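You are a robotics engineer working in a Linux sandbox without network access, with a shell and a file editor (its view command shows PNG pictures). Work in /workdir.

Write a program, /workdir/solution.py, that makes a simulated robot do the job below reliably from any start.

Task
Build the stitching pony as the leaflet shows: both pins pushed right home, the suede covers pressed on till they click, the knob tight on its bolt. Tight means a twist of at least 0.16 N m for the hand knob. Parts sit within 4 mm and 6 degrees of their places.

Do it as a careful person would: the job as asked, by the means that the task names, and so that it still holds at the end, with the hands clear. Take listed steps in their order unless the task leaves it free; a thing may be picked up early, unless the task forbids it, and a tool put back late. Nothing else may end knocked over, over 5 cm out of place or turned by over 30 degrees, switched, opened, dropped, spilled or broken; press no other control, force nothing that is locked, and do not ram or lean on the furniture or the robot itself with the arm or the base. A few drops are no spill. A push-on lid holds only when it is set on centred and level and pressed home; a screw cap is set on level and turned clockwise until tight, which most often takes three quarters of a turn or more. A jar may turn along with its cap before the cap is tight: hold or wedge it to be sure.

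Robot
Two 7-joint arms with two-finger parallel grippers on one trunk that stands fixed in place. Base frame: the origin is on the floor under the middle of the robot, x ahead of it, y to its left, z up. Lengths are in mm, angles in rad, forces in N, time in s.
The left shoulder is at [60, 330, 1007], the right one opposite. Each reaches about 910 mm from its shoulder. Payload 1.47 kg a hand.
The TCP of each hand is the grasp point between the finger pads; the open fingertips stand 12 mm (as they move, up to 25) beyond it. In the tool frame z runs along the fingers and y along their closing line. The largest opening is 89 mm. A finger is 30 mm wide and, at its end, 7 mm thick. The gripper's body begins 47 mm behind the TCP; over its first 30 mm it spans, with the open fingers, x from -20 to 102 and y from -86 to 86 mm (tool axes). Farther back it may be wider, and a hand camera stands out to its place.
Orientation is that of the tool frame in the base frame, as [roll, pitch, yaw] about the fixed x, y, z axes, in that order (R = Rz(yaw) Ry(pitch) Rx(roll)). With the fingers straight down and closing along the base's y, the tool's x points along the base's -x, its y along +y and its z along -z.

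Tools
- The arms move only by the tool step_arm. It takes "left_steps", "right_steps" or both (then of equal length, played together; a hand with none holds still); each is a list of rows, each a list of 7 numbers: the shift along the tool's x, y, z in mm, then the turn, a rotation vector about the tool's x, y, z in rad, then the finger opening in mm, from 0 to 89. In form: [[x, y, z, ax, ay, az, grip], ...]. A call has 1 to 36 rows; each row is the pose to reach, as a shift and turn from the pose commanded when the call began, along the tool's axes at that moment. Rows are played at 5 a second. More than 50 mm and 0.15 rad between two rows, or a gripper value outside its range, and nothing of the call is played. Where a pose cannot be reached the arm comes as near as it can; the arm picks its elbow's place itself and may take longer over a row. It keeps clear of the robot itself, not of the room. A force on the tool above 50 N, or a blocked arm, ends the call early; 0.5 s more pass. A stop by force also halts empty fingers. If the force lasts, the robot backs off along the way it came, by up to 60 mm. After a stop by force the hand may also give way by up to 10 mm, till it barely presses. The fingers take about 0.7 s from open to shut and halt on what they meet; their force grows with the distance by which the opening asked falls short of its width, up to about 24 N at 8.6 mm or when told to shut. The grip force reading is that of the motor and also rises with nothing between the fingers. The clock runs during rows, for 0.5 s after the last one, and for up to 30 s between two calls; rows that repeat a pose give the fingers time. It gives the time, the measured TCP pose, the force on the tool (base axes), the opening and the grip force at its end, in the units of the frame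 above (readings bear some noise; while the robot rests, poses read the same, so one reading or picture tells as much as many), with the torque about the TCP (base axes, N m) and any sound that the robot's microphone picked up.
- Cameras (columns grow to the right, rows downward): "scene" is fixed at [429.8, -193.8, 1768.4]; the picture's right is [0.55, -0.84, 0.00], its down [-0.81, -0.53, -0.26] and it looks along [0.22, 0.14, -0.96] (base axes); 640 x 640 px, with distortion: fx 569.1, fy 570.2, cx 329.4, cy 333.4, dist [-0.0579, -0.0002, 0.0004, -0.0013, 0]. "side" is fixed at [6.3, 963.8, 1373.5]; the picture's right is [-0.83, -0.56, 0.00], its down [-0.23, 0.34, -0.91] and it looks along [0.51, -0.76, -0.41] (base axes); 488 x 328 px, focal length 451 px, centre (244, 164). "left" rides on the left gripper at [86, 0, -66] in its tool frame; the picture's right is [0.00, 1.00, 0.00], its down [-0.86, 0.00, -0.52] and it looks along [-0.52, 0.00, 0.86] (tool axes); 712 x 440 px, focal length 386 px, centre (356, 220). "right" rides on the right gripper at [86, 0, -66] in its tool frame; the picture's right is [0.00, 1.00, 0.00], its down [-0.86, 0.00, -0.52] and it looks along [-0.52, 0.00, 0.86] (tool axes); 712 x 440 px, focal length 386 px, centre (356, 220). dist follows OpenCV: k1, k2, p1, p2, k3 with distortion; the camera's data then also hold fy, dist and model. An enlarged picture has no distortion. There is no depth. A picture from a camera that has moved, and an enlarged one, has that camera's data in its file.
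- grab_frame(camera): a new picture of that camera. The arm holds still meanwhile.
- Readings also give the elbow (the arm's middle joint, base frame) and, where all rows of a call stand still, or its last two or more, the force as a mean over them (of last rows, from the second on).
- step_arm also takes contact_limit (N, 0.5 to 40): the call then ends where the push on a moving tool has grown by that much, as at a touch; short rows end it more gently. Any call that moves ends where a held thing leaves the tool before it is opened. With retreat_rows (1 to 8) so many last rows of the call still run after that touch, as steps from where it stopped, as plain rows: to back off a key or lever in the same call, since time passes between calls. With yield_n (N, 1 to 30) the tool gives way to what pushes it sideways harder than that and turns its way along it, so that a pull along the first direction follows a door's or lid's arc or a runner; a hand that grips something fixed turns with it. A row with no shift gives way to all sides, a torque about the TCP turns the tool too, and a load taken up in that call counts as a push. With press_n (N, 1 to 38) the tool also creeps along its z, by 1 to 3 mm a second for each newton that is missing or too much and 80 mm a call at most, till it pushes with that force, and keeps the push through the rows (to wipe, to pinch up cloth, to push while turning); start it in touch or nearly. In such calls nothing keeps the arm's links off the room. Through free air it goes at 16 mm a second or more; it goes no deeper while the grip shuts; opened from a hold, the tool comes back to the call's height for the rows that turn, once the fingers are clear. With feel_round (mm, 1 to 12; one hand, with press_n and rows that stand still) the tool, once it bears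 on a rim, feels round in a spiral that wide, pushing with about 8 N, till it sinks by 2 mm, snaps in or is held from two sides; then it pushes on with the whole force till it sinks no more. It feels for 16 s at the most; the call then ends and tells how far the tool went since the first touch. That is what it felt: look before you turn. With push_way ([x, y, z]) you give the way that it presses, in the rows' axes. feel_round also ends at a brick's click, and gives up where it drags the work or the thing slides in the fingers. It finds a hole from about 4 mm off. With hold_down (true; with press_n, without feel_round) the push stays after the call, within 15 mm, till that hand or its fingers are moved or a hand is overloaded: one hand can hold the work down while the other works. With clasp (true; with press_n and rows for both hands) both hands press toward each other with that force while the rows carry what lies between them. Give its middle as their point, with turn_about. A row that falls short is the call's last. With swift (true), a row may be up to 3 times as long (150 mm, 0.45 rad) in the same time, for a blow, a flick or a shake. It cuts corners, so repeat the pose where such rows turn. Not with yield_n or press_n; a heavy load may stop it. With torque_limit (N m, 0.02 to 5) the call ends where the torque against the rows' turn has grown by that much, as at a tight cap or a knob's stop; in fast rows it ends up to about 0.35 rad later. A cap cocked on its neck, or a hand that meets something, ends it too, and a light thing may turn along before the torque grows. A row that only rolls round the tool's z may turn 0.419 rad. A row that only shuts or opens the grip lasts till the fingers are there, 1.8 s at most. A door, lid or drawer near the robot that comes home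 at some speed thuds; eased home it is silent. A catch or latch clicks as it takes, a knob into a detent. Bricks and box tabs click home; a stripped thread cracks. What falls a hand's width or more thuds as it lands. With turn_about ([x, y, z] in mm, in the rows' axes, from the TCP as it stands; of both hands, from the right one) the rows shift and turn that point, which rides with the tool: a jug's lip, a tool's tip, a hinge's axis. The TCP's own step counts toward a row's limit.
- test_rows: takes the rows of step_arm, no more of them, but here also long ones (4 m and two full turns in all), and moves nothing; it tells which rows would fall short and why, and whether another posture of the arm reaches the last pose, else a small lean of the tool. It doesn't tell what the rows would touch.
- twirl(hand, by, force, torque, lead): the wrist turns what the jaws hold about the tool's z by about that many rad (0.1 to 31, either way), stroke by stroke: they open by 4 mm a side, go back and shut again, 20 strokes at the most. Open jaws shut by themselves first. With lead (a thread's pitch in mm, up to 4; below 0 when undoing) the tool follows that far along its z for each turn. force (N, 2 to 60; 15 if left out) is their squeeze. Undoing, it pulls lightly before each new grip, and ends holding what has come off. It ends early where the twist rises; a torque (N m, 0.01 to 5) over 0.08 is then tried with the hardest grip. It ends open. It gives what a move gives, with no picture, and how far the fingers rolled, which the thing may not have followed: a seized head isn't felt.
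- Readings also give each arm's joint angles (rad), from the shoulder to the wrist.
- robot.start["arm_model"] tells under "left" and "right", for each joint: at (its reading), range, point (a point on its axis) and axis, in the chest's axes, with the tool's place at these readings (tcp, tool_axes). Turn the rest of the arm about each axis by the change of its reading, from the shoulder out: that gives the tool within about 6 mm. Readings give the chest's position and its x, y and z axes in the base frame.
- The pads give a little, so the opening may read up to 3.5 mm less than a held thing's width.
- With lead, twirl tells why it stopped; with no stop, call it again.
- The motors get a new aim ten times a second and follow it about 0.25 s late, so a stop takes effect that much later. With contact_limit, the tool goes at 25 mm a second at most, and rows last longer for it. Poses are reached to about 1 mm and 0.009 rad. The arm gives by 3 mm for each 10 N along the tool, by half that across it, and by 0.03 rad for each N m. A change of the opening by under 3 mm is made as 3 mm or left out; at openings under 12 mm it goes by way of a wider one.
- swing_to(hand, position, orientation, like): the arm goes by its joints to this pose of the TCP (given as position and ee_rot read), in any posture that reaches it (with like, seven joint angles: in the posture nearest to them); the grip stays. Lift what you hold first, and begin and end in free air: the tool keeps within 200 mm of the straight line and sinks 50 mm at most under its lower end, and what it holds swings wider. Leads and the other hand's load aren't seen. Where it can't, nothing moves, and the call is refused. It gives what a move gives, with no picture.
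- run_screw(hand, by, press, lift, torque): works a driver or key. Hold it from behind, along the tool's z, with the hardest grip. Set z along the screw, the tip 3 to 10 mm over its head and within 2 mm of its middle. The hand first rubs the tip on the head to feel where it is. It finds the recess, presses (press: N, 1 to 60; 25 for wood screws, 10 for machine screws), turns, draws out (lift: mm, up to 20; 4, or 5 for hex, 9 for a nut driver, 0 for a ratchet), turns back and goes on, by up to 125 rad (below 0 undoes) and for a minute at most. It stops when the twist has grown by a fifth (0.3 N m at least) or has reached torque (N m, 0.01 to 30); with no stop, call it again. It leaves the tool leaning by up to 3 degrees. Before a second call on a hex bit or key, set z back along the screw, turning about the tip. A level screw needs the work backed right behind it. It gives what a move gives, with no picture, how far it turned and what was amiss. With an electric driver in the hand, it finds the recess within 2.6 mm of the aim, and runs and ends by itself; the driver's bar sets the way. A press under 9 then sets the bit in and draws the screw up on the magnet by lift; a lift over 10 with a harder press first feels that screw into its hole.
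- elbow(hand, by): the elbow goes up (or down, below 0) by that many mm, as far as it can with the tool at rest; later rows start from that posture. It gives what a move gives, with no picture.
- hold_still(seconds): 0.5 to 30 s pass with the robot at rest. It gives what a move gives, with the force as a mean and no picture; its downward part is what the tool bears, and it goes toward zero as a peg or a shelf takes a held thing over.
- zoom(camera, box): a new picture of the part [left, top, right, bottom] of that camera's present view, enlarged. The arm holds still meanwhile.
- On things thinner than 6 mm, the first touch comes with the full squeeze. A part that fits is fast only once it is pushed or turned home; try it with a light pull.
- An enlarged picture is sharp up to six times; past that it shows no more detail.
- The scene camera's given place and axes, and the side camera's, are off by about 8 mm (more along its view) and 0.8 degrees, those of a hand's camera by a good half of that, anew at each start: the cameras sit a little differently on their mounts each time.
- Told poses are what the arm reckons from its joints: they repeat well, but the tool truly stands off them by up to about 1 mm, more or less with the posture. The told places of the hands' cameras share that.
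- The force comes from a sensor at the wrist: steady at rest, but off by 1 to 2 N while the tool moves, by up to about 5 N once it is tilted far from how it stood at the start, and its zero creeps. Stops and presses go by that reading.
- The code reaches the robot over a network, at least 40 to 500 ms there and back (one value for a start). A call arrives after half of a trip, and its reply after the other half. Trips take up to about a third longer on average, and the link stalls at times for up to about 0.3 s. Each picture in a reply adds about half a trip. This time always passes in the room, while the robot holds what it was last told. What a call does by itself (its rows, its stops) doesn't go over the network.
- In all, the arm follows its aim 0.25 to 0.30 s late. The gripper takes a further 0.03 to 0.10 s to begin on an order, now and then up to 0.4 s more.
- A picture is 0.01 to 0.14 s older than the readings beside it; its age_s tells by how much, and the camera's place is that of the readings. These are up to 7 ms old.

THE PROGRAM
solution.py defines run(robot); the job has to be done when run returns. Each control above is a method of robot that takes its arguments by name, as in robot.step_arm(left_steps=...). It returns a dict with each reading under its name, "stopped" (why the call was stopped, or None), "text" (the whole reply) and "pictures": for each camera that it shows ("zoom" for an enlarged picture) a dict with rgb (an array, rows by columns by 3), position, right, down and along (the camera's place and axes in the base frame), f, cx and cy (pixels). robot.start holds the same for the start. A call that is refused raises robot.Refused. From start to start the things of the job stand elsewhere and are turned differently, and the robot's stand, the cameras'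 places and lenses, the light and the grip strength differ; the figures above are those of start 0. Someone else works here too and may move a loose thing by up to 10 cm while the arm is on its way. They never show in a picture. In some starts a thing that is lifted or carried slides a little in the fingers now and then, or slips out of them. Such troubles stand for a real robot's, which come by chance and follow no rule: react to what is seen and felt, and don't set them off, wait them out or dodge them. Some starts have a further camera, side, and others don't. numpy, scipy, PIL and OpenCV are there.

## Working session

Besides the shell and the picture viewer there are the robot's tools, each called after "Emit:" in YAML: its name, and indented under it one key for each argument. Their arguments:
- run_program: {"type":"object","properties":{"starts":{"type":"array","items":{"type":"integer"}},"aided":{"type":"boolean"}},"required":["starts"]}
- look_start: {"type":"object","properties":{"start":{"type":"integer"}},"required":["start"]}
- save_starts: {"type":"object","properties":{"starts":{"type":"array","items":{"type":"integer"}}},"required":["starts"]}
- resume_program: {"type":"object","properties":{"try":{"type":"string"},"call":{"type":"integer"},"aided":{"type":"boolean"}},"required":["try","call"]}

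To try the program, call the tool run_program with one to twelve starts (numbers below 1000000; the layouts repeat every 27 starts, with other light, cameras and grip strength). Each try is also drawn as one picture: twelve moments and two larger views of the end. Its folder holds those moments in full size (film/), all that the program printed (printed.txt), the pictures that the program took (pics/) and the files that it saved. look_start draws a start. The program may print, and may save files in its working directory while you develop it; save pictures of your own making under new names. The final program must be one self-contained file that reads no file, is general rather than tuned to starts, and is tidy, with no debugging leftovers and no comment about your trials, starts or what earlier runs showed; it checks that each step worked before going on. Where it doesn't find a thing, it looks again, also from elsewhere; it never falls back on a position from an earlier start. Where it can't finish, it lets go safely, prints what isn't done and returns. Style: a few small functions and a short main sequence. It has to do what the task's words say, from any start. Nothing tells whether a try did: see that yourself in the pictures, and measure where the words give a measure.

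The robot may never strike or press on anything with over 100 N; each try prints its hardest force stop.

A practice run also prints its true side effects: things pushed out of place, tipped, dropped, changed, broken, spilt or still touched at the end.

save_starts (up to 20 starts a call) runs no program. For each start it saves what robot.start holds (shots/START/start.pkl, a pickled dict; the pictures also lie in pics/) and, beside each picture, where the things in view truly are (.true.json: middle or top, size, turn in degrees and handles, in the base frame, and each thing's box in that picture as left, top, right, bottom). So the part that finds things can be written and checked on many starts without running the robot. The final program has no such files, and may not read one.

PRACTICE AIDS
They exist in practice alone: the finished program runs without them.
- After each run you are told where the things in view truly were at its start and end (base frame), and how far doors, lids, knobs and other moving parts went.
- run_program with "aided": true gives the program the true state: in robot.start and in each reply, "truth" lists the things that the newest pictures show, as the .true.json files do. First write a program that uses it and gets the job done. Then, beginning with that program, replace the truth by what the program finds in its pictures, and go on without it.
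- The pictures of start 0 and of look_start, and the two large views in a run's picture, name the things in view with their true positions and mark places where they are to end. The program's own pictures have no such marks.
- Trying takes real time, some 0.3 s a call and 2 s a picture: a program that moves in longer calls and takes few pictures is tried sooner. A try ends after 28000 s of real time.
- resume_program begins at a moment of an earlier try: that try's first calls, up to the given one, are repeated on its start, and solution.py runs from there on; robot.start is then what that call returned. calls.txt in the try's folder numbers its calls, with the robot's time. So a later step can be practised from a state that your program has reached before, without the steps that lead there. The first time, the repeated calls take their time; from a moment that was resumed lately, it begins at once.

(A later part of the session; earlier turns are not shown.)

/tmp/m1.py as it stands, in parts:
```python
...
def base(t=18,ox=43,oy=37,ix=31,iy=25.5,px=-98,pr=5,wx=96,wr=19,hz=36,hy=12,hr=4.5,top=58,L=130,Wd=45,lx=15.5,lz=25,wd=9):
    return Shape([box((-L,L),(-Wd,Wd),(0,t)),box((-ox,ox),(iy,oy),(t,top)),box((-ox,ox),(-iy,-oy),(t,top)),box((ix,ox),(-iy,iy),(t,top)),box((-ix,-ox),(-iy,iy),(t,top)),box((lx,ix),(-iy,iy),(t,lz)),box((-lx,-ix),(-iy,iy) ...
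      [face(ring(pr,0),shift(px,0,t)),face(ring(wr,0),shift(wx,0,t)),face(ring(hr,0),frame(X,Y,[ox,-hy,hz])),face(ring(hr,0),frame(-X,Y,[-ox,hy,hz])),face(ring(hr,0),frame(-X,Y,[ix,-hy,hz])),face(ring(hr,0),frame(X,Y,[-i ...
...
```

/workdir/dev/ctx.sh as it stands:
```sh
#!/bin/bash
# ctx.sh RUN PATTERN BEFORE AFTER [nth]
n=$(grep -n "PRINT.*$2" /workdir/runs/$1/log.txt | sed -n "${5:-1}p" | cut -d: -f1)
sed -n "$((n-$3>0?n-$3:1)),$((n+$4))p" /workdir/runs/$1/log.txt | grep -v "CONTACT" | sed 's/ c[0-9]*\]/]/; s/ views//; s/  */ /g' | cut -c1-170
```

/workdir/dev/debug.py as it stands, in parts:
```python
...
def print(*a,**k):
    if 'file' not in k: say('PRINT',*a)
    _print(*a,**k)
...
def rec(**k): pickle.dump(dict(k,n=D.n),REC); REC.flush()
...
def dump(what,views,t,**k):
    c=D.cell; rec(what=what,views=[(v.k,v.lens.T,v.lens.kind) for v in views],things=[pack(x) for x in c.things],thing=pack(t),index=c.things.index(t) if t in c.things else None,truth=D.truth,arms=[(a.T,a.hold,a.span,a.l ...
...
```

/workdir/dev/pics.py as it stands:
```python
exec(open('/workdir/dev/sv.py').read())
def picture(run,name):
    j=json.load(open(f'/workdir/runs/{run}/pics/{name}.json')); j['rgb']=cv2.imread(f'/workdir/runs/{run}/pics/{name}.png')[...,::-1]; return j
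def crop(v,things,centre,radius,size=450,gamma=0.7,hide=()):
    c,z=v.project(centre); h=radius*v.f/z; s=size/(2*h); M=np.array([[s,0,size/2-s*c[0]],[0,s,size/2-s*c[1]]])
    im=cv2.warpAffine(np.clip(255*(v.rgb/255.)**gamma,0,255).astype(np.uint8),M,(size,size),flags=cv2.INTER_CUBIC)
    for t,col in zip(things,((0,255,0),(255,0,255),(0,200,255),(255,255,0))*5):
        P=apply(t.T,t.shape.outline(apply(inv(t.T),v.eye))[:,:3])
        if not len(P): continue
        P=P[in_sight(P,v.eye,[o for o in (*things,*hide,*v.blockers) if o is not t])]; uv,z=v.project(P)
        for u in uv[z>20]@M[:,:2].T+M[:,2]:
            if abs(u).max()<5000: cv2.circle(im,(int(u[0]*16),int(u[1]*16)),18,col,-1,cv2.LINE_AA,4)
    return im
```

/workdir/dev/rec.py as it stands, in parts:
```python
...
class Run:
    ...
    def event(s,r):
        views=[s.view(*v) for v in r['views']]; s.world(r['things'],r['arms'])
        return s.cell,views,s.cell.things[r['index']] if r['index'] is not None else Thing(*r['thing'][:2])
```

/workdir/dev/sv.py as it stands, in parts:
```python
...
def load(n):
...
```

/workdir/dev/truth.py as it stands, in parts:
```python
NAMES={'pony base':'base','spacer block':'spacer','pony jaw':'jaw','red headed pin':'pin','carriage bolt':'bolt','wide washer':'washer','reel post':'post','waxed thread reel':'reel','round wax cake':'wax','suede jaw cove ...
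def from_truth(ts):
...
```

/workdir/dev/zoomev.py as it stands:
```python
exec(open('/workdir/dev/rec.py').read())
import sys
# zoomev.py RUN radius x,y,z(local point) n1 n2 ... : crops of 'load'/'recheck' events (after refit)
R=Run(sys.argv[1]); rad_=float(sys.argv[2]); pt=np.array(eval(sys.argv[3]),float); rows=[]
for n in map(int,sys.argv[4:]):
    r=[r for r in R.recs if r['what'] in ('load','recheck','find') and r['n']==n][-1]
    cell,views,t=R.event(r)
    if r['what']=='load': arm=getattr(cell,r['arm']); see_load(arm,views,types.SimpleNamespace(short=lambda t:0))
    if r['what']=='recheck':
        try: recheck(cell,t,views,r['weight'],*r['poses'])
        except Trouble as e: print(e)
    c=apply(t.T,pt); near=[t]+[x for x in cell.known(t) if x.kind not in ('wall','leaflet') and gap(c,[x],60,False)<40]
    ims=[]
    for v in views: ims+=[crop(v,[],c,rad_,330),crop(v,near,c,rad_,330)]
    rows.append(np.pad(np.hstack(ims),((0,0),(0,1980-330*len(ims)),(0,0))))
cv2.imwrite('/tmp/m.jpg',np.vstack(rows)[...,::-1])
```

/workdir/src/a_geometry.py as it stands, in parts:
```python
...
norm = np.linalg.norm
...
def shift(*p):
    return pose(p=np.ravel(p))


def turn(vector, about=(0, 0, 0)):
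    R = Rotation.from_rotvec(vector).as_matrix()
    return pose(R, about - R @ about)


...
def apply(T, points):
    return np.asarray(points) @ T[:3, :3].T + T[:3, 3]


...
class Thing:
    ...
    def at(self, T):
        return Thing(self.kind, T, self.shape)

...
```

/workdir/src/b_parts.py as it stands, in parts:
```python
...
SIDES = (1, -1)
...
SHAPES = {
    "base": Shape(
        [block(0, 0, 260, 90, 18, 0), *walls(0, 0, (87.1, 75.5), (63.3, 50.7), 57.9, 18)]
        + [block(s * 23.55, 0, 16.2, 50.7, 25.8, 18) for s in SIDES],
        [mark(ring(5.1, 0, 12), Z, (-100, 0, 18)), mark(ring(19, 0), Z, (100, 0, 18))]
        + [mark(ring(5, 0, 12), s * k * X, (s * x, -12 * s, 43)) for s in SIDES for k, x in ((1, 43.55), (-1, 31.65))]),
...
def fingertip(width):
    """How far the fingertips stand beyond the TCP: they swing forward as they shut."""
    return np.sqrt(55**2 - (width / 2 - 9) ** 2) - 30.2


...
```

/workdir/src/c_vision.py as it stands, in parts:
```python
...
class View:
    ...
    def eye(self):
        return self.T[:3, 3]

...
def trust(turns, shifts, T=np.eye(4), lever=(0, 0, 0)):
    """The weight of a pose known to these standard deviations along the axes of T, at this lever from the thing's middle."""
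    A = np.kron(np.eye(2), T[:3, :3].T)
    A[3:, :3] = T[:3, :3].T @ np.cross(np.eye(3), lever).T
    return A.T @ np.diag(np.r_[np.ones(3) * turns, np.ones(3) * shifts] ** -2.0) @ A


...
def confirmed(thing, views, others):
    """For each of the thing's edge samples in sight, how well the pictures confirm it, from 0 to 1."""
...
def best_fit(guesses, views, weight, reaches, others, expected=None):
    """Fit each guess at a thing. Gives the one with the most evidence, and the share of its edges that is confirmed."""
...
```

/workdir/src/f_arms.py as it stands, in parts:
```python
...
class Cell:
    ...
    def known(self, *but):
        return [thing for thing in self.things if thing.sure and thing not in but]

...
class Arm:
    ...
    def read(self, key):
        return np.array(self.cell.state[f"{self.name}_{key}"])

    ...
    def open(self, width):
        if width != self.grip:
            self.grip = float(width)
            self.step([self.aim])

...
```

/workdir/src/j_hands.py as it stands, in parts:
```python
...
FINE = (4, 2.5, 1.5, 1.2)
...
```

View /tmp/m.jpg

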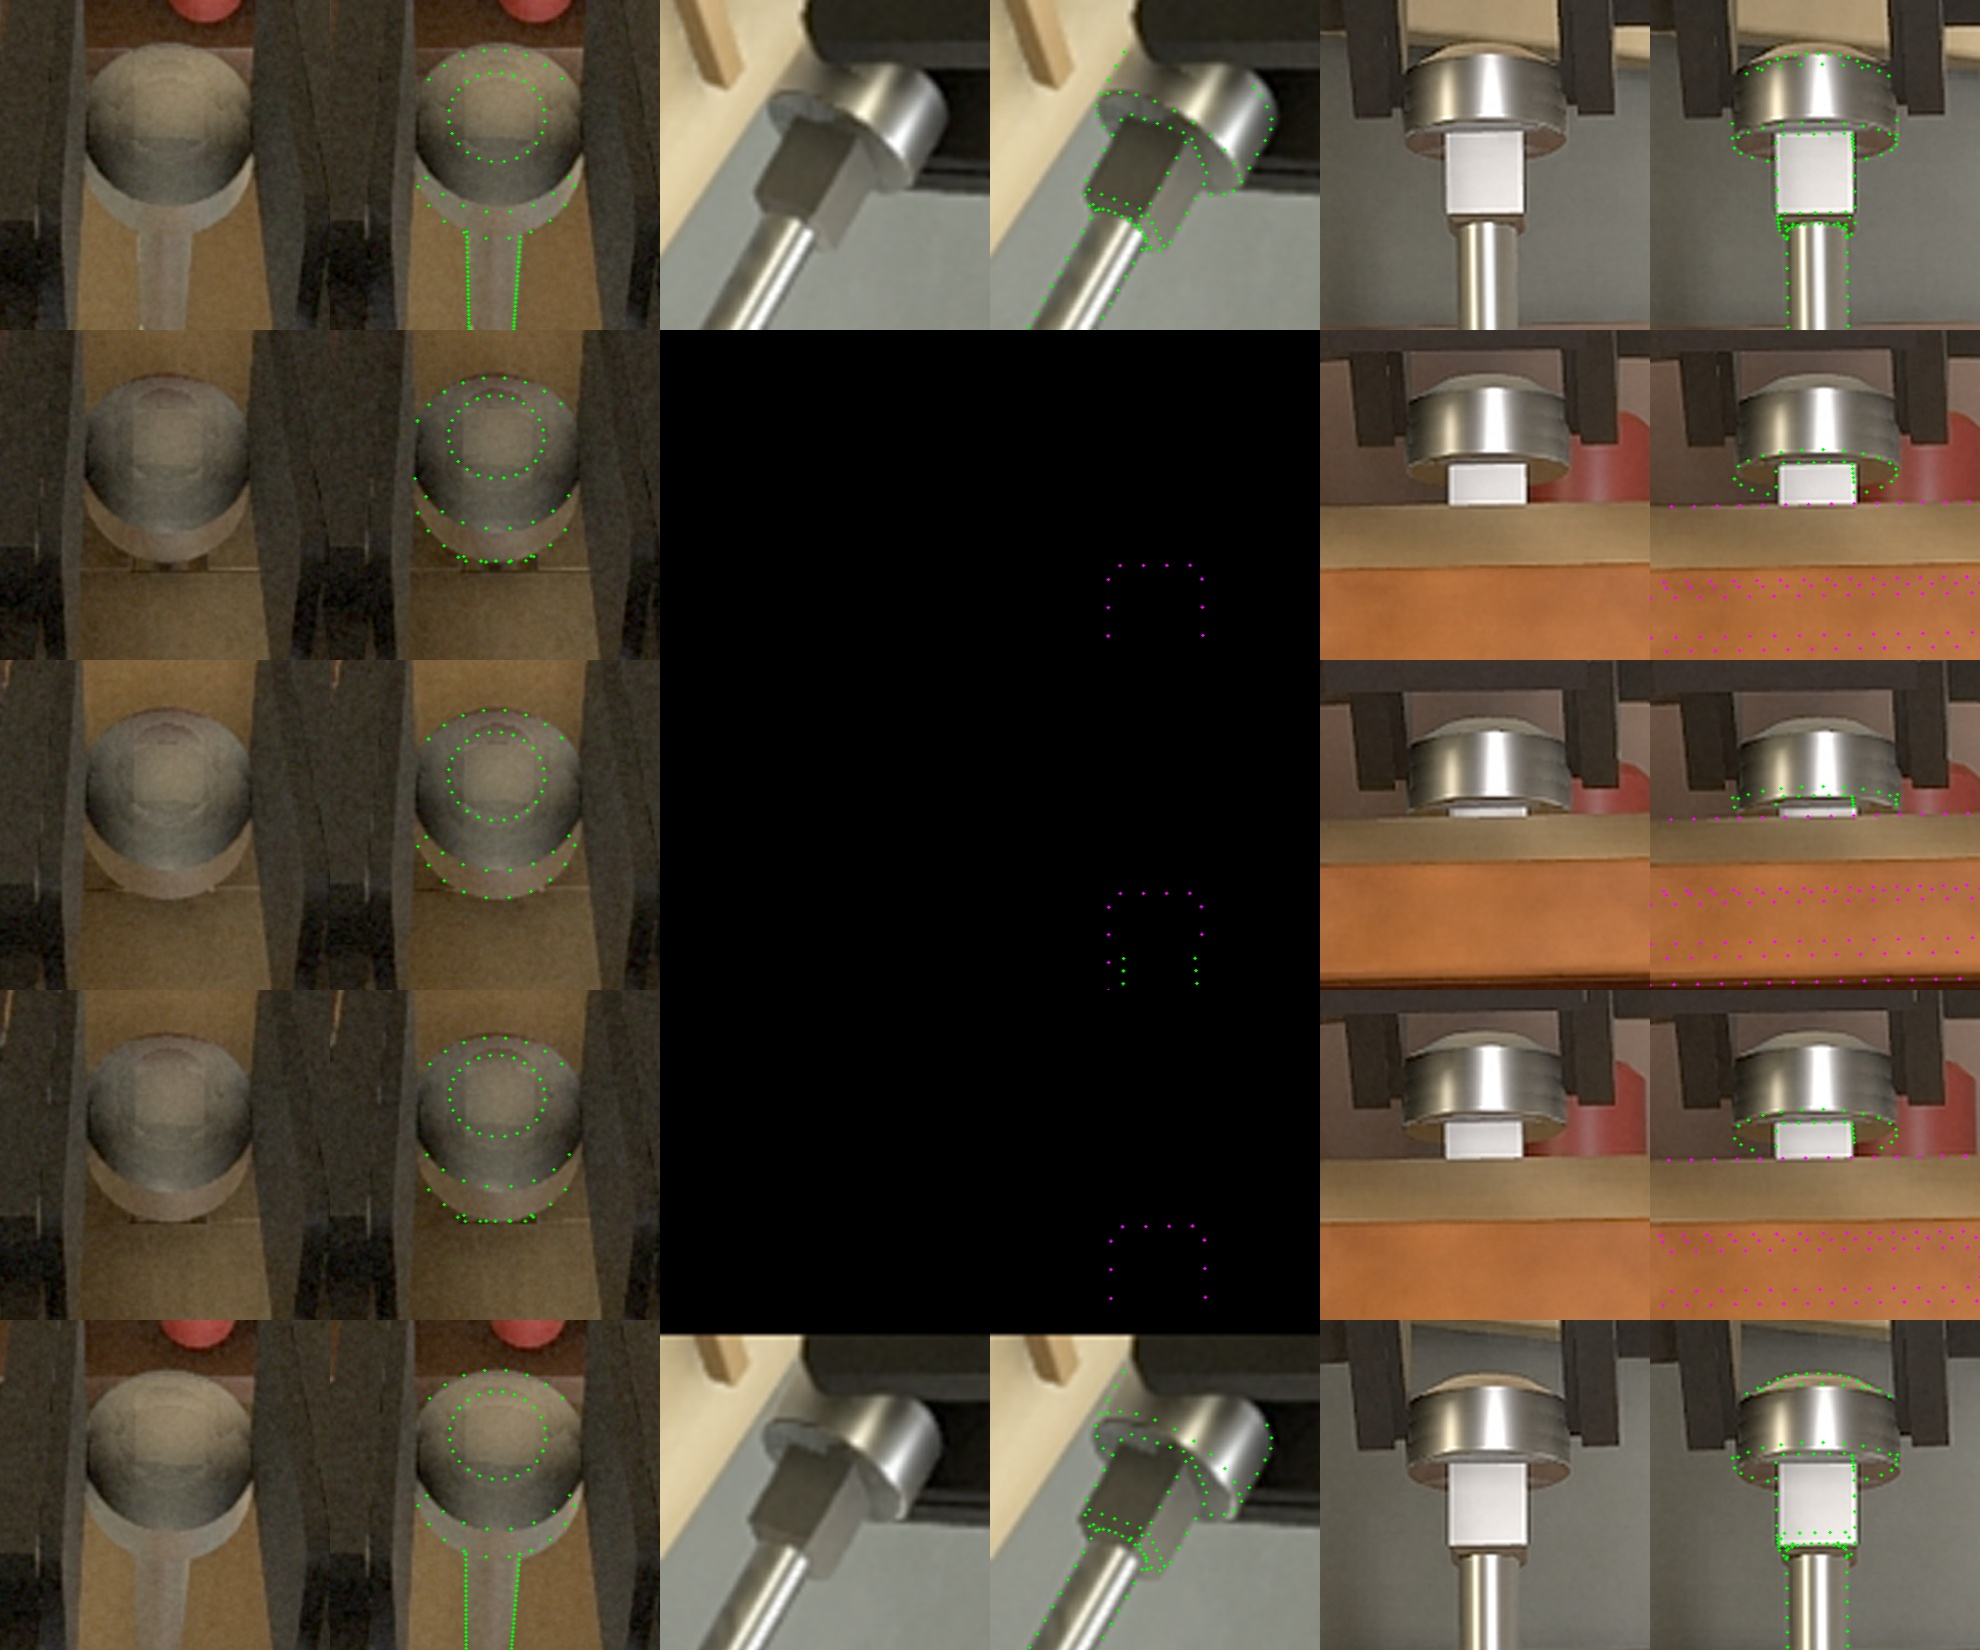

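```bash
cd /workdir; export OMP_NUM_THREADS=1 OPENBLAS_NUM_THREADS=1; grep "load bolt\|push\|grip\|recheck jaw" runs/037_start10/log.txt | awk -F'[][ ]' '$2>=419 && $2<=530' | sed 's/ c[0-9]*\]/]/; s/ views//; s/  */ /g' | cut -c1-130 | head -24;  python3 - <<'E'
exec(open('dev/rec.py').read())
R=Run('037_start10')
print([r['n'] for r in R.recs if r['what']=='load' and 419<r['n']<540])
E
```

```text
[419 623s] grip bolt left price 6.6 w 22 z [-0.04, -0.5, -0.87] -> [-0.07, -0.5, -0.86] local [ 12.2 0. -26.4]
[436 649s] recheck jaw d[-0. -0.5 0.1] r[ 0. 0.1 -0.3] share 0.87/247 3 true[-1.9 0.7 0. ]
[436 649s] load bolt tool d [1.1 0.2 0.3] r [-0.2 0.2 -0.2] share 0.72/360 3 true[-1.6 0.7 -0.3]
[436 649s] grip base right price 5.0 w 75.5 z [0.11, 0.7, -0.71] -> [0.11, 0.7, -0.71] local [35.4 -0. 51.4]
[447 665s] recheck jaw d[ 0.2 -0.1 0. ] r[-0. 0. -0.1] share 0.92/112 3 true[-1.3 0.6 0.2]
[447 665s] load bolt tool d [-2.6 -1.5 -5.2] r [ 0.8 -8. 1.2] share 0.70/320 3 true[-3. 1.2 5.6]
[450 672s] push 6 short 78.7 side [ 0.5 -0.1 0.2] F [-0.7 1.7 -0.5] w 22.1
[454 674s] recheck jaw d[-0.2 -1.5 -0.1] r[ 0.9 -0.1 -0.3] share 0.91/94 3 true[-1.4 1.4 0.3]
[454 674s] load bolt tool d [ 0.1 -0. 0.2] r [0. 0.2 0. ] share 0.69/253 3 true[-3.2 -0.4 6.4]
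[457 680s] push 6 short 80.2 side [ 0.3 -0. -0. ] F [ 0. 2.7 -0.6] w 22.1
[461 681s] recheck jaw d[-0.2 -1.4 -0.1] r[ 0.8 -0.1 -0.4] share 0.91/94 3 true[-0.8 0.9 0.5]
[461 681s] load bolt tool d [-0.1 0.1 0. ] r [-0. 0. -0.1] share 0.70/254 3 true[-3.1 -0.4 7.2]
[464 686s] push 6 short 80.6 side [ 0.4 -0.1 0.2] F [-0.6 1.8 -1.3] w 22.1
[468 687s] recheck jaw d[-0.1 -1.3 -0.1] r[ 0.8 -0. -0.3] share 0.92/93 3 true[-1.2 1. 0.4]
[468 687s] load bolt tool d [-0.1 0.1 0.1] r [-0. 0.1 -0.1] share 0.71/254 3 true[-3.1 -0.4 6.9]
[471 693s] push 6 short 80.2 side [ 1. -0.2 0.5] F [-1.1 2.5 -1.1] w 22.1
[475 694s] recheck jaw d[ 0.1 -1.2 -0.2] r[ 0.7 0. -0.3] share 0.91/96 3 true[-1.4 1. 0.3]
[475 694s] load bolt tool d [ 0.2 -0.2 0.5] r [0.1 0.5 0.2] share 0.71/253 3 true[-3.2 -0. 6.7]
[478 700s] push 6 short 79.4 side [ 0.1 -0. 1. ] F [-0.1 2. -0.3] w 22.1
[482 701s] recheck jaw d[-0.1 -1.3 -0.1] r[ 0.8 -0. -0.3] share 0.92/92 3 true[-1.8 1. 0.1]
[482 701s] load bolt tool d [-0. -0. 0.] r [-0. 0. -0.] share 0.71/253 3 true[-3.2 -0.3 6.8]
[485 707s] push 6 short 79.6 side [ 0.4 -0.1 0.1] F [-1.2 2.5 -0.6] w 22.1
[489 708s] recheck jaw d[-0.1 -1.4 -0.2] r[ 0.8 -0. -0.3] share 0.91/94 3 true[-2. 1.4 0.1]
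[489 708s] load bolt tool d [2.2 0.9 4.2] r [-0.3 6.7 -0.9] share 0.75/217 3 true[-2.2 0.2 1.9]
[436, 447, 454, 461, 468, 475, 482, 489, 496, 503, 510, 517, 524, 531, 535]
```

```bash
cd /workdir; export OMP_NUM_THREADS=1 OPENBLAS_NUM_THREADS=1; python3 dev/zoomev.py 037_start10 60 0,0,50 436 447 489 496
```

```text
(no output)
```

View /tmp/m.jpg

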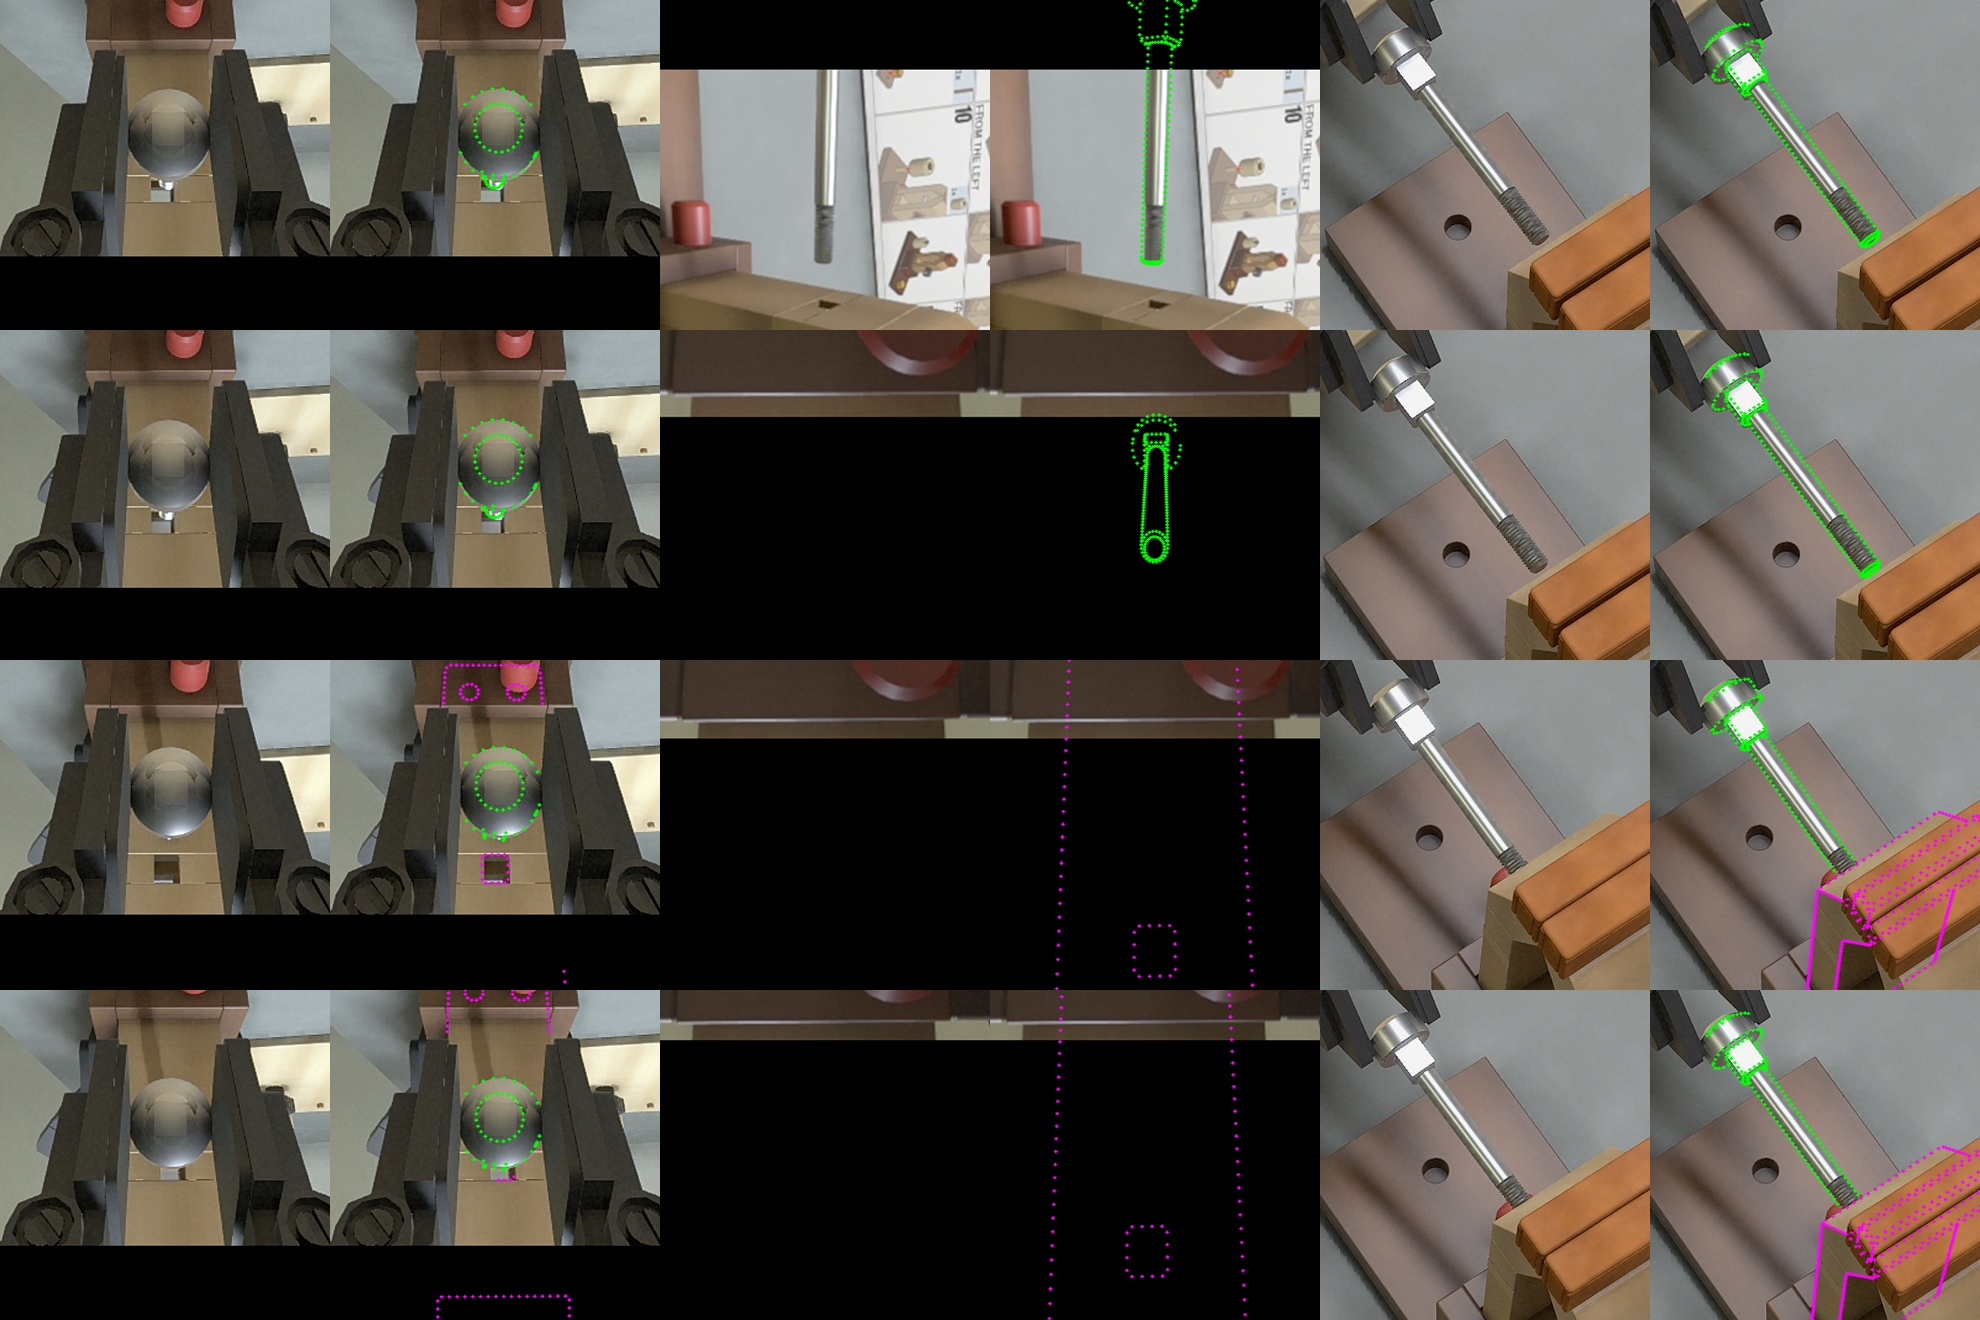

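```bash
cd /workdir; export OMP_NUM_THREADS=1 OPENBLAS_NUM_THREADS=1; cat dev/pics.py dev/truth.py | head -60; cat > dev/slid.py <<'E'
exec(open('/workdir/dev/rec.py').read())
import sys
np.set_printoptions(precision=1,suppress=True)
out=[]
for run in sys.argv[2:]:
    R=Run(run)
    for r in R.recs:
        if r['what']!='load': continue
        cell,views,thing=R.event(r); arm=getattr(cell,r['arm'])
        pads, others = (fingertip(arm.span) - 8) * Z, cell.known(thing)
        slips = [np.eye(4)] + [turn(s * angle * Y, pads) for s in SIDES for angle in (0.15, 0.35)]
        slips += [shift(6 * s * way) for s in SIDES for way in (X, Z)]
        skew = 0.003 if thing.kind in ("spacer", "jaw", "cover") else 0.03
        weight = trust((skew, 0.12, skew), (3, 0.5, 3), arm.T, apply(arm.T, pads) - thing.middle)
        kept = best_fit([thing.at(thing.T)], views, 20 * weight, FINE, others)
        slid = best_fit([thing.at(arm.T @ slip @ arm.hold) for slip in slips], views, weight, FINE, others, thing)
        ev=lambda t:[(confirmed(t,[v],others)[5:]-0.45).sum() for v in views]
        n=[len(confirmed(kept.thing,[v],others))-5 for v in views]
        tr=[t for t in r['truth'] if NAMES.get(t['name'])==thing.kind]
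        if not tr: continue
        tr=min(tr,key=lambda t:norm(t['centre']-thing.middle))
        b=[t for t in r['truth'] if t['name']=='pony base']
        out.append(dict(run=run,n=r['n'],kind=thing.kind,cams=[v.cam if v.cam=='scene' else 'own' if v.cam==arm.name else 'other' for v in views],N=n,d=np.subtract(ev(slid.thing),ev(kept.thing)),
            total=slid.evidence-kept.evidence,T0=thing.T,kept=kept.thing.T,slid=slid.thing.T,truth=tr,base=b and b[0],baseT=cell.base.T,tool=arm.T,shares=(kept.share,slid.share)))
pickle.dump(out,open(sys.argv[1],'wb'))
E
(python3 dev/slid.py /tmp/sl1.pkl 037_start2 037_start3 037_start5 037_start8 &  python3 dev/slid.py /tmp/sl2.pkl 037_start10 037_start11 037_start12 037_start13; wait); ls -la /tmp/sl*.pkl
```

```text
exec(open('/workdir/dev/sv.py').read())
def picture(run,name):
    j=json.load(open(f'/workdir/runs/{run}/pics/{name}.json')); j['rgb']=cv2.imread(f'/workdir/runs/{run}/pics/{name}.png')[...,::-1]; return j
def crop(v,things,centre,radius,size=450,gamma=0.7,hide=()):
    c,z=v.project(centre); h=radius*v.f/z; s=size/(2*h); M=np.array([[s,0,size/2-s*c[0]],[0,s,size/2-s*c[1]]])
    im=cv2.warpAffine(np.clip(255*(v.rgb/255.)**gamma,0,255).astype(np.uint8),M,(size,size),flags=cv2.INTER_CUBIC)
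    for t,col in zip(things,((0,255,0),(255,0,255),(0,200,255),(255,255,0))*5):
        P=apply(t.T,t.shape.outline(apply(inv(t.T),v.eye))[:,:3])
        if not len(P): continue
        P=P[in_sight(P,v.eye,[o for o in (*things,*hide,*v.blockers) if o is not t])]; uv,z=v.project(P)
        for u in uv[z>20]@M[:,:2].T+M[:,2]:
            if abs(u).max()<5000: cv2.circle(im,(int(u[0]*16),int(u[1]*16)),18,col,-1,cv2.LINE_AA,4)
    return im
NAMES={'pony base':'base','spacer block':'spacer','pony jaw':'jaw','red headed pin':'pin','carriage bolt':'bolt','wide washer':'washer','reel post':'post','waxed thread reel':'reel','round wax cake':'wax','suede jaw cover':'cover','hand knob':'knob','pony jaw board':'jaw board','jaw board':'jaw board','pony parts board':'parts board'}
def from_truth(ts):
    out=[]
    for t in ts:
        k=NAMES.get(t['name'])
        if not k: continue
        sh=SHAPES[k]; c=np.array(t['centre']); R=turn(rad(t['yaw'])*Z)
        if t['tilt']>45:
            if k in('pin','bolt'): R=frame(X,Z)
            elif k=='washer': R=frame(Y,Z)
            elif k=='cover': R=frame(np.cross(Z,across(t['yaw'])) if 0 else X,Z)
        if 'board' in k: out.append(Thing(k,shift(c[0],c[1],740)@R)); continue
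        out.append(Thing(k,shift(c)@R@shift(-sh.middle)))
    return out
-rw-r--r-- 1 agent agent 268950 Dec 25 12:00 /tmp/sl1.pkl
-rw-r--r-- 1 agent agent 213584 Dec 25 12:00 /tmp/sl2.pkl
```

```bash
cd /workdir; export OMP_NUM_THREADS=1 OPENBLAS_NUM_THREADS=1; cat > /tmp/a1.py <<'E'
exec(open('/workdir/dev/rec.py').read())
np.set_printoptions(precision=0,suppress=True)
O=pickle.load(open('/tmp/sl1.pkl','rb'))+pickle.load(open('/tmp/sl2.pkl','rb'))
print(len(O))
for o in O:
    sh=SHAPES[o['kind']]
    diff=norm(apply(o['kept'],sh.corners)-apply(o['slid'],sh.corners),axis=1).max() if o['kind'] in('jaw','spacer','cover') else norm(apply(o['kept'],[sh.low*Z,sh.high*Z])-apply(o['slid'],[sh.low*Z,sh.high*Z]),axis=1).max()
    if diff<2.5 or o['total']<8: continue
    off=np.zeros(3)
    if o['base']: off=apply(o['baseT'],[0,0,29])-o['base']['centre']
    e=lambda T:norm(apply(T,sh.middle)-o['truth']['centre']-off)
    print(o['run'][9:],o['n'],o['kind'],f"diff {diff:.1f} tot {o['total']:.0f}",' '.join(f"{c}:{d:.0f}/{n}" for c,d,n in zip(o['cams'],o['d'],o['N'])),f"err {e(o['kept']):.1f} {e(o['slid']):.1f}",'GOOD' if e(o['slid'])<e(o['kept'])-0.7 else 'BAD' if e(o['slid'])>e(o['kept'])+0.7 else '')
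E
python3 /tmp/a1.py
```

```text
368
2 374 bolt diff 8.3 tot 30 own:4/50 other:0/0 scene:27/80 err 2.0 5.9 BAD
2 384 bolt diff 5.0 tot 17 own:5/51 other:0/0 scene:12/81 err 1.3 3.7 BAD
2 394 bolt diff 9.7 tot 17 own:4/50 other:0/0 scene:15/82 err 1.3 5.8 BAD
2 411 bolt diff 4.5 tot 11 own:2/55 other:0/0 scene:10/82 err 1.8 4.1 BAD
2 415 bolt diff 5.7 tot 12 own:-1/58 other:0/0 scene:13/80 err 3.4 1.1 GOOD
2 421 bolt diff 6.9 tot 34 own:2/53 other:0/0 scene:33/62 err 0.9 4.2 BAD
2 432 bolt diff 2.6 tot 17 own:1/58 other:0/0 scene:16/82 err 0.3 1.1 BAD
2 445 bolt diff 3.8 tot 14 own:1/59 other:0/0 scene:14/90 err 0.8 3.1 BAD
2 472 bolt diff 5.2 tot 38 own:3/55 other:0/0 scene:37/85 err 0.8 3.5 BAD
2 494 bolt diff 2.8 tot 52 own:3/102 other:39/175 scene:11/177 err 0.6 1.8 BAD
2 553 bolt diff 10.6 tot 22 own:1/50 other:0/0 scene:22/37 err 0.7 5.8 BAD
2 557 bolt diff 12.7 tot 15 own:1/50 other:0/0 scene:16/53 err 1.1 6.2 BAD
2 563 bolt diff 10.6 tot 19 own:3/50 other:0/0 scene:17/35 err 0.8 5.4 BAD
2 567 bolt diff 11.4 tot 10 own:1/53 other:0/0 scene:10/53 err 3.0 8.4 BAD
2 590 bolt diff 10.2 tot 14 own:1/53 other:0/0 scene:14/48 err 0.7 4.9 BAD
2 651 bolt diff 3.1 tot 28 own:3/53 other:0/0 scene:26/54 err 0.6 2.2 BAD
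3 291 pin diff 15.2 tot 124 own:32/81 other:51/80 scene:46/69 err 6.1 0.8 GOOD
5 107 spacer diff 3.2 tot 9 own:12/65 other:7/43 scene:-10/60 err 2.1 0.7 GOOD
5 212 pin diff 2.6 tot 20 own:12/80 other:-9/139 scene:17/126 err 1.1 1.1 
5 307 cover diff 4.2 tot 31 own:33/102 err 2.8 0.9 GOOD
8 326 cover diff 2.7 tot 60 own:42/129 other:12/119 scene:7/91 err 1.9 0.8 GOOD
8 395 bolt diff 15.0 tot 58 own:23/62 other:25/180 scene:14/167 err 7.3 3.6 GOOD
8 406 bolt diff 7.0 tot 42 own:22/110 other:0/0 scene:26/203 err 3.7 2.6 GOOD
8 413 bolt diff 2.7 tot 14 own:4/117 other:0/0 scene:11/149 err 2.7 1.1 GOOD
8 434 bolt diff 7.6 tot 20 own:4/50 other:0/0 scene:17/49 err 0.5 3.4 BAD
8 438 bolt diff 4.5 tot 13 own:3/50 other:0/0 scene:10/68 err 1.0 1.6 
8 615 washer diff 4.0 tot 50 own:28/82 other:21/41 scene:8/45 err 3.4 1.4 GOOD
10 104 spacer diff 12.5 tot 8 own:16/22 other:-3/17 err 1.2 6.8 BAD
10 173 jaw diff 2.7 tot 30 own:-13/230 other:-27/214 scene:75/232 err 1.1 1.8 BAD
10 489 bolt diff 9.9 tot 16 own:14/93 other:0/0 scene:3/158 err 6.7 2.3 GOOD
10 517 bolt diff 4.9 tot 12 own:12/55 other:0/0 scene:0/157 err 2.3 4.7 BAD
10 524 bolt diff 10.2 tot 10 own:6/81 other:0/0 scene:6/158 err 5.3 0.9 GOOD
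10 623 bolt diff 3.4 tot 13 own:11/37 other:0/0 scene:3/13 err 2.3 1.4 GOOD
11 373 bolt diff 3.2 tot 57 own:5/54 other:9/176 scene:45/206 err 1.5 1.2 
12 139 jaw diff 3.7 tot 71 own:27/104 other:18/120 scene:29/285 err 4.3 1.0 GOOD
12 305 cover diff 7.6 tot 20 own:27/71 err 2.4 4.5 BAD
12 308 cover diff 7.7 tot 22 own:29/71 err 2.4 4.5 BAD
13 203 jaw diff 7.5 tot 304 own:54/104 other:113/206 scene:145/285 err 6.2 0.8 GOOD
13 287 pin diff 3.0 tot 12 own:-6/71 other:0/0 scene:19/94 err 2.8 3.3 
13 463 washer diff 3.9 tot 71 own:42/76 other:31/49 err 5.4 3.3 GOOD
```

```bash
cd /workdir; bash dev/ctx.sh 037_start8 "washer isn't home" 28 0 1; echo; bash dev/ctx.sh 037_start8 "washer isn't home" 22 0 2; echo;  bash dev/ctx.sh 037_start11 "washer isn't home" 24 30 1
```

```text
[495 806s] load washer tool d [ 1. -0.4 -0.5] r [ 0.3 -1.9 0.5] share 0.90/155 2 true[-0.6 0.1 -0.1]
[495 806s] STEADY bolt
[495 806s] grip bolt left price 5.5 w 22 z [-0.01, -0.71, -0.71] -> [-0.01, -0.71, -0.71] local [ -0. 6.3 -28.8]
[496 810s] > hardest press of base, trunk or arm so far: 52 N | stops so far: 1
[499 814s] recheck bolt d[-0.5 -0.1 0.4] r[ 0.4 -0. 0.5] share 0.60/53 1 true[-0. -1.4 0.7]
[500 816s] > hardest press of base, trunk or arm so far: 52 N | stops so far: 1
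[501 818s] > hardest press of base, trunk or arm so far: 52 N | stops so far: 1
[502 819s] > hardest press of base, trunk or arm so far: 52 N | stops so far: 1
[502 819s] width 21.9 F [ 0.1 -0.1 -0.4]
[503 820s] > hardest press of base, trunk or arm so far: 52 N | stops so far: 1
[505 820s] recheck base d[-0.3 -0.1 0.1] r[ 0.1 -0.1 0.1] share 0.87/735 2 true[-0.3 -0.3 -0.4]
[505 820s] recheck bolt d[-0.3 0.2 0.2] r[ 0.3 -0. -0.2] share 0.81/62 2 true[-0.8 -0.1 0.9]
[505 820s] load washer tool d [ 0.1 -0. 0. ] r [0. 0.3 0. ] share 0.86/86 2 true[-0.6 -1. -0.1]
[506 823s] > hardest press of base, trunk or arm so far: 52 N | stops so far: 1
[508 829s] > hardest press of base, trunk or arm so far: 52 N | stops so far: 1
[508 829s] push 6 short -0.0 side [0.5 0. 0. ] F [ 1.2 -2.3 0.1] w 27.5
[510 829s] recheck base d[-0.2 0.5 0.5] r[-0.1 0. -0. ] share 0.86/815 2 true[-0.6 0.1 0.1]
[510 829s] recheck bolt d[0.1 0.1 0.3] r[ 0.3 -0. -0.1] share 0.84/101 2 true[-0.6 -1.5 1.4]
[510 829s] load washer tool d [ 0.6 -0. -0.6] r [ 0. -0.5 -0.1] share 0.89/61 2 true[-0.4 -1.1 0.6]
[511 831s] > hardest press of base, trunk or arm so far: 52 N | stops so far: 1
[512 833s] > hardest press of base, trunk or arm so far: 52 N | stops so far: 1
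[513 834s] > hardest press of base, trunk or arm so far: 52 N | stops so far: 1
[514 836s] > hardest press of base, trunk or arm so far: 52 N | stops so far: 1
[517 836s] recheck base d[ 0.4 -2.1 0.1] r[ 0.2 0.1 -0.3] share 0.82/1780 3 true[-0.2 0.1 0.2]
[517 836s] recheck bolt d[-0.2 3.7 -0.9] r[ 1.2 -0. 0.2] share 0.76/157 3 true[-0.4 1.6 0.4]
[517 836s] recheck washer d[ 0.7 -1.5 -1. ] r[-0.5 0. -0.4] share 0.85/71 3 true[-0.7 -0.6 0.6]
[517 836s] rest washer short 4.2 fast False
[517 836s] PRINT Starting this step afresh: the washer isn't home

[561 911s] > hardest press of base, trunk or arm so far: 52 N | stops so far: 1
[562 912s] > hardest press of base, trunk or arm so far: 52 N | stops so far: 1
[562 912s] width 21.9 F [ 0.3 0. -0.3]
[563 914s] > hardest press of base, trunk or arm so far: 52 N | stops so far: 1
[566 914s] recheck base d[0.1 0.3 0.4] r[0.5 0.1 0.1] share 0.81/1377 3 true[-0. 1. 0.3]
[566 914s] recheck bolt d[ 0. -0.8 -0.5] r[ 1.1 -0.1 0.5] share 0.78/106 3 true[-0.1 0.2 0.8]
[566 914s] load washer tool d [-0.1 -0. 0.6] r [0. 0.6 0. ] share 0.82/133 3 true[0. 1.1 0.8]
[567 917s] > hardest press of base, trunk or arm so far: 52 N | stops so far: 1
[569 923s] > hardest press of base, trunk or arm so far: 52 N | stops so far: 1
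[569 923s] push 6 short -0.4 side [ 0.3 0. -0.5] F [-0.6 -1.2 -0.3] w 27.5
[572 923s] recheck base d[-0.1 0.2 0. ] r[-0.2 0. -0. ] share 0.82/1204 3 true[-0.1 1.2 0.3]
[572 923s] recheck bolt d[-0.2 -0.1 -0.3] r[ 0.8 -0. 0.3] share 0.87/125 3 true[-0.3 1.5 1. ]
[572 923s] load washer tool d [-0.2 -0. -0.1] r [ 0. -0.2 0. ] share 0.82/68 3 true[-0.9 0.8 1.5]
[573 926s] > hardest press of base, trunk or arm so far: 52 N | stops so far: 1
[574 928s] > hardest press of base, trunk or arm so far: 52 N | stops so far: 1
[575 929s] > hardest press of base, trunk or arm so far: 52 N | stops so far: 1
[576 931s] > hardest press of base, trunk or arm so far: 52 N | stops so far: 1
[579 931s] recheck base d[ 0. -0.5 -0.4] r[-0.4 -0.1 -0.1] share 0.81/1662 3 true[-0.1 0.6 -0.1]
[579 931s] recheck bolt d[ 0.2 4.3 -0.5] r[ 0.8 -0. 0.5] share 0.75/162 3 true[-0. 4. 0.5]
[579 931s] recheck washer d[-0.3 -4.6 -1.5] r[-1.2 -0. -0. ] share 0.74/139 3 true[-0.2 -4.8 -0. ]
[579 931s] rest washer short 9.8 fast False
[579 931s] PRINT Starting this step afresh: the washer isn't home

[404 622s] grip washer right price 11.6 w 27.4 z [0.14, 0.0, -0.99] -> [0.94, -0.01, -0.34] local [ 21.7 -7.9 -12. ]
[408 630s] recheck washer d[-0.1 -0.3 -0.1] r[ 0. -0. -0.] share 0.88/90 1 true[-0.2 -0.3 -1. ]
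[411 634s] width 27.5 F [-0.4 -0.1 0.4]
[412 637s] PUT washer
[415 642s] REFUSED swing_to was refused: it found no way there; nothing moved
[424 652s] recheck base d[ 0. 0.8 -0.1] r[-0. -0. -0.1] share 0.84/1949 3 true[ 0.7 0.5 -0.1]
[424 652s] recheck bolt d[ 0.3 1.2 -0.2] r[ 0.7 -0. 0.6] share 0.85/194 3 true[-0.2 0.1 0.8]
[424 652s] load washer tool d [ 0.7 0.4 -0.7] r [-0.4 2.4 0.7] share 0.87/163 3 true[-0.4 0.3 1.5]
[424 652s] STEADY bolt
[424 652s] grip bolt left price 5.2 w 22 z [0.0, -0.7, -0.71] -> [0.0, -0.7, -0.71] local [ -0. 6.3 -28.8]
[427 659s] recheck bolt d[ 0.1 -0. 0.1] r[ 0.1 0. -0.1] share 0.56/63 1 true[-0.1 0.1 0.9]
[430 664s] width 21.9 F [-0.8 -1.5 -2.7]
[434 665s] recheck base d[ 0.1 -0.1 0.7] r[0.6 0. 0.1] share 0.81/1507 3 true[0.8 0.3 0.6]
[434 665s] recheck bolt d[ 0.6 0.4 -0. ] r[ 0.7 -0. 0.7] share 0.85/153 3 true[0.2 0.1 0.6]
[434 665s] load washer tool d [-0. 0. 0.] r [-0. -0.1 0. ] share 0.89/97 3 true[-0.2 0.3 1.5]
[437 674s] push 6 short -0.9 side [ 1. -0. -0.6] F [-0.9 -3.3 0.1] w 27.5
[440 674s] recheck base d[ 0.2 0.3 -0.9] r[-0.6 0.3 -0.1] share 0.81/1511 3 true[ 1. 0.6 -0.4]
[440 674s] recheck bolt d[0.2 0.5 0.5] r[ 0.2 -0. -0. ] share 0.85/81 3 true[-0.6 0.5 1.3]
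[440 674s] load washer tool d [-0. 0. 0.1] r [-0. -0.1 0. ] share 0.40/9 3 true[-0.2 0.3 0.4]
[447 682s] recheck base d[-2.9 -1.5 1.2] r[ 0.1 -0.2 -1.2] share 0.80/2109 3 true[0.1 0.2 0.8]
[447 682s] recheck bolt d[ 0.7 3.1 -0.3] r[ 0.9 -0. 0.8] share 0.69/166 3 true[-0.5 2.6 1.7]
[447 682s] recheck washer d[-4.9 -1.8 0.7] r[-0.5 0. -0.9] share 0.81/43 3 true[-0.2 0.5 2.1]
[447 682s] rest washer short 4.1 fast False
[447 682s] PRINT Starting this step afresh: the washer isn't home
[447 682s] CLEAR_HANDS
[453 698s] LOCATE base
[458 703s] find base [509. -98. 850.1] up [0.0, -0.0, 1.0] 0.80 2 true[ 1. -1. 81.1]
[458 703s] INSTALL washer
[458 703s] LOCATE washer
[467 715s] find washer [ 508.8 -132.3 863.1] up [0.36, 0.93, -0.02] 0.87 2 true[ 0.8 -0.3 0.1]
[467 715s] checkpoint 467
[467 715s] INSTALL knob
[467 715s] LOCATE knob
[474 726s] find knob [ 581.8 -356.1 762.5] up [0.03, 0.01, 1.0] 0.83 2 true[-1.2 -0.1 0.5]
[474 726s] grip knob right price 8.1 w 35.8 z [-0.03, -0.01, -1.0] -> [0.03, 1.0, -0.0] local [-0. -0. 34.1]
[478 735s] recheck knob d[ 0.2 -0.2 0.1] r[ 0.1 -0.1 -0.1] share 0.80/165 1 true[-0.9 -0.3 0.5]
[481 741s] width 36.0 F [ 0.5 -0.6 -0.2]
[482 743s] PUT knob
[494 756s] recheck base d[-0.3 0.3 1. ] r[-0. -0.1 0.1] share 0.81/1858 3 true[ 0.6 -1.1 0.6]
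[494 756s] recheck bolt d[ 1.2 4.4 -0.9] r[ 1.4 -0. 0.9] share 0.70/152 3 true[0.5 2.6 0.7]
[494 756s] load knob tool d [-0.1 0.4 0.4] r [-0.5 1. 0.7] share 0.74/318 3 true[ 0.1 -0.7 0.2]
[494 756s] STEADY bolt
[494 756s] grip bolt left price 4.0 w 22 z [-0.01, -0.48, -0.88] -> [-0.01, -0.48, -0.88] local [ -0. 7.7 -23.8]
[499 768s] recheck bolt d[-0.2 -0.4 0.7] r[ 0.7 -0. 0.1] share 0.61/69 1 true[0.4 2.2 1.4]
[502 773s] width 21.9 F [-0.4 -1. -1.1]
[506 774s] recheck base d[ 0.2 -1.8 0.4] r[ 0.7 -0. 0.1] share 0.74/1467 3 true[-0.2 -1.9 0.9]
[506 774s] recheck bolt d[ 0.4 -0. 0. ] r[ 0.5 -0. -0.7] share 0.74/114 3 true[-0.1 -0.7 2. ]
[506 774s] load knob tool d [ 1.2 0.1 -0.9] r [-0.1 1.8 0.3] share 0.78/245 3 true[ 0. -1.5 1.4]
[509 781s] push 6 short -0.6 side [ 0.4 -0. -0.6] F [ 1.6 -3.3 -1.6] w 36.0
[512 781s] recheck base d[-0.1 0.7 -0.1] r[-0.2 -0. -0. ] share 0.78/1302 3 true[ 0.8 -0.2 0.8]
[512 781s] recheck bolt d[ 0.5 -0. 0.2] r[-0. 0. -0.3] share 0.80/69 3 true[-0. -0.6 2. ]
[512 781s] load knob tool d [-0. 0. 0.3] r [0. 1.6 0. ] share 0.75/244 3 true[ 0.1 -1. 2. ]
[513 786s] screw 2.09 -> 2.09 Mz -0.074 F [-0.9 -3. -4.8] w 36.0 at [ 506.5 -178.2 866.1] q7 -0.34 elbow [ 198.9 -562.1 1132. ]
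```

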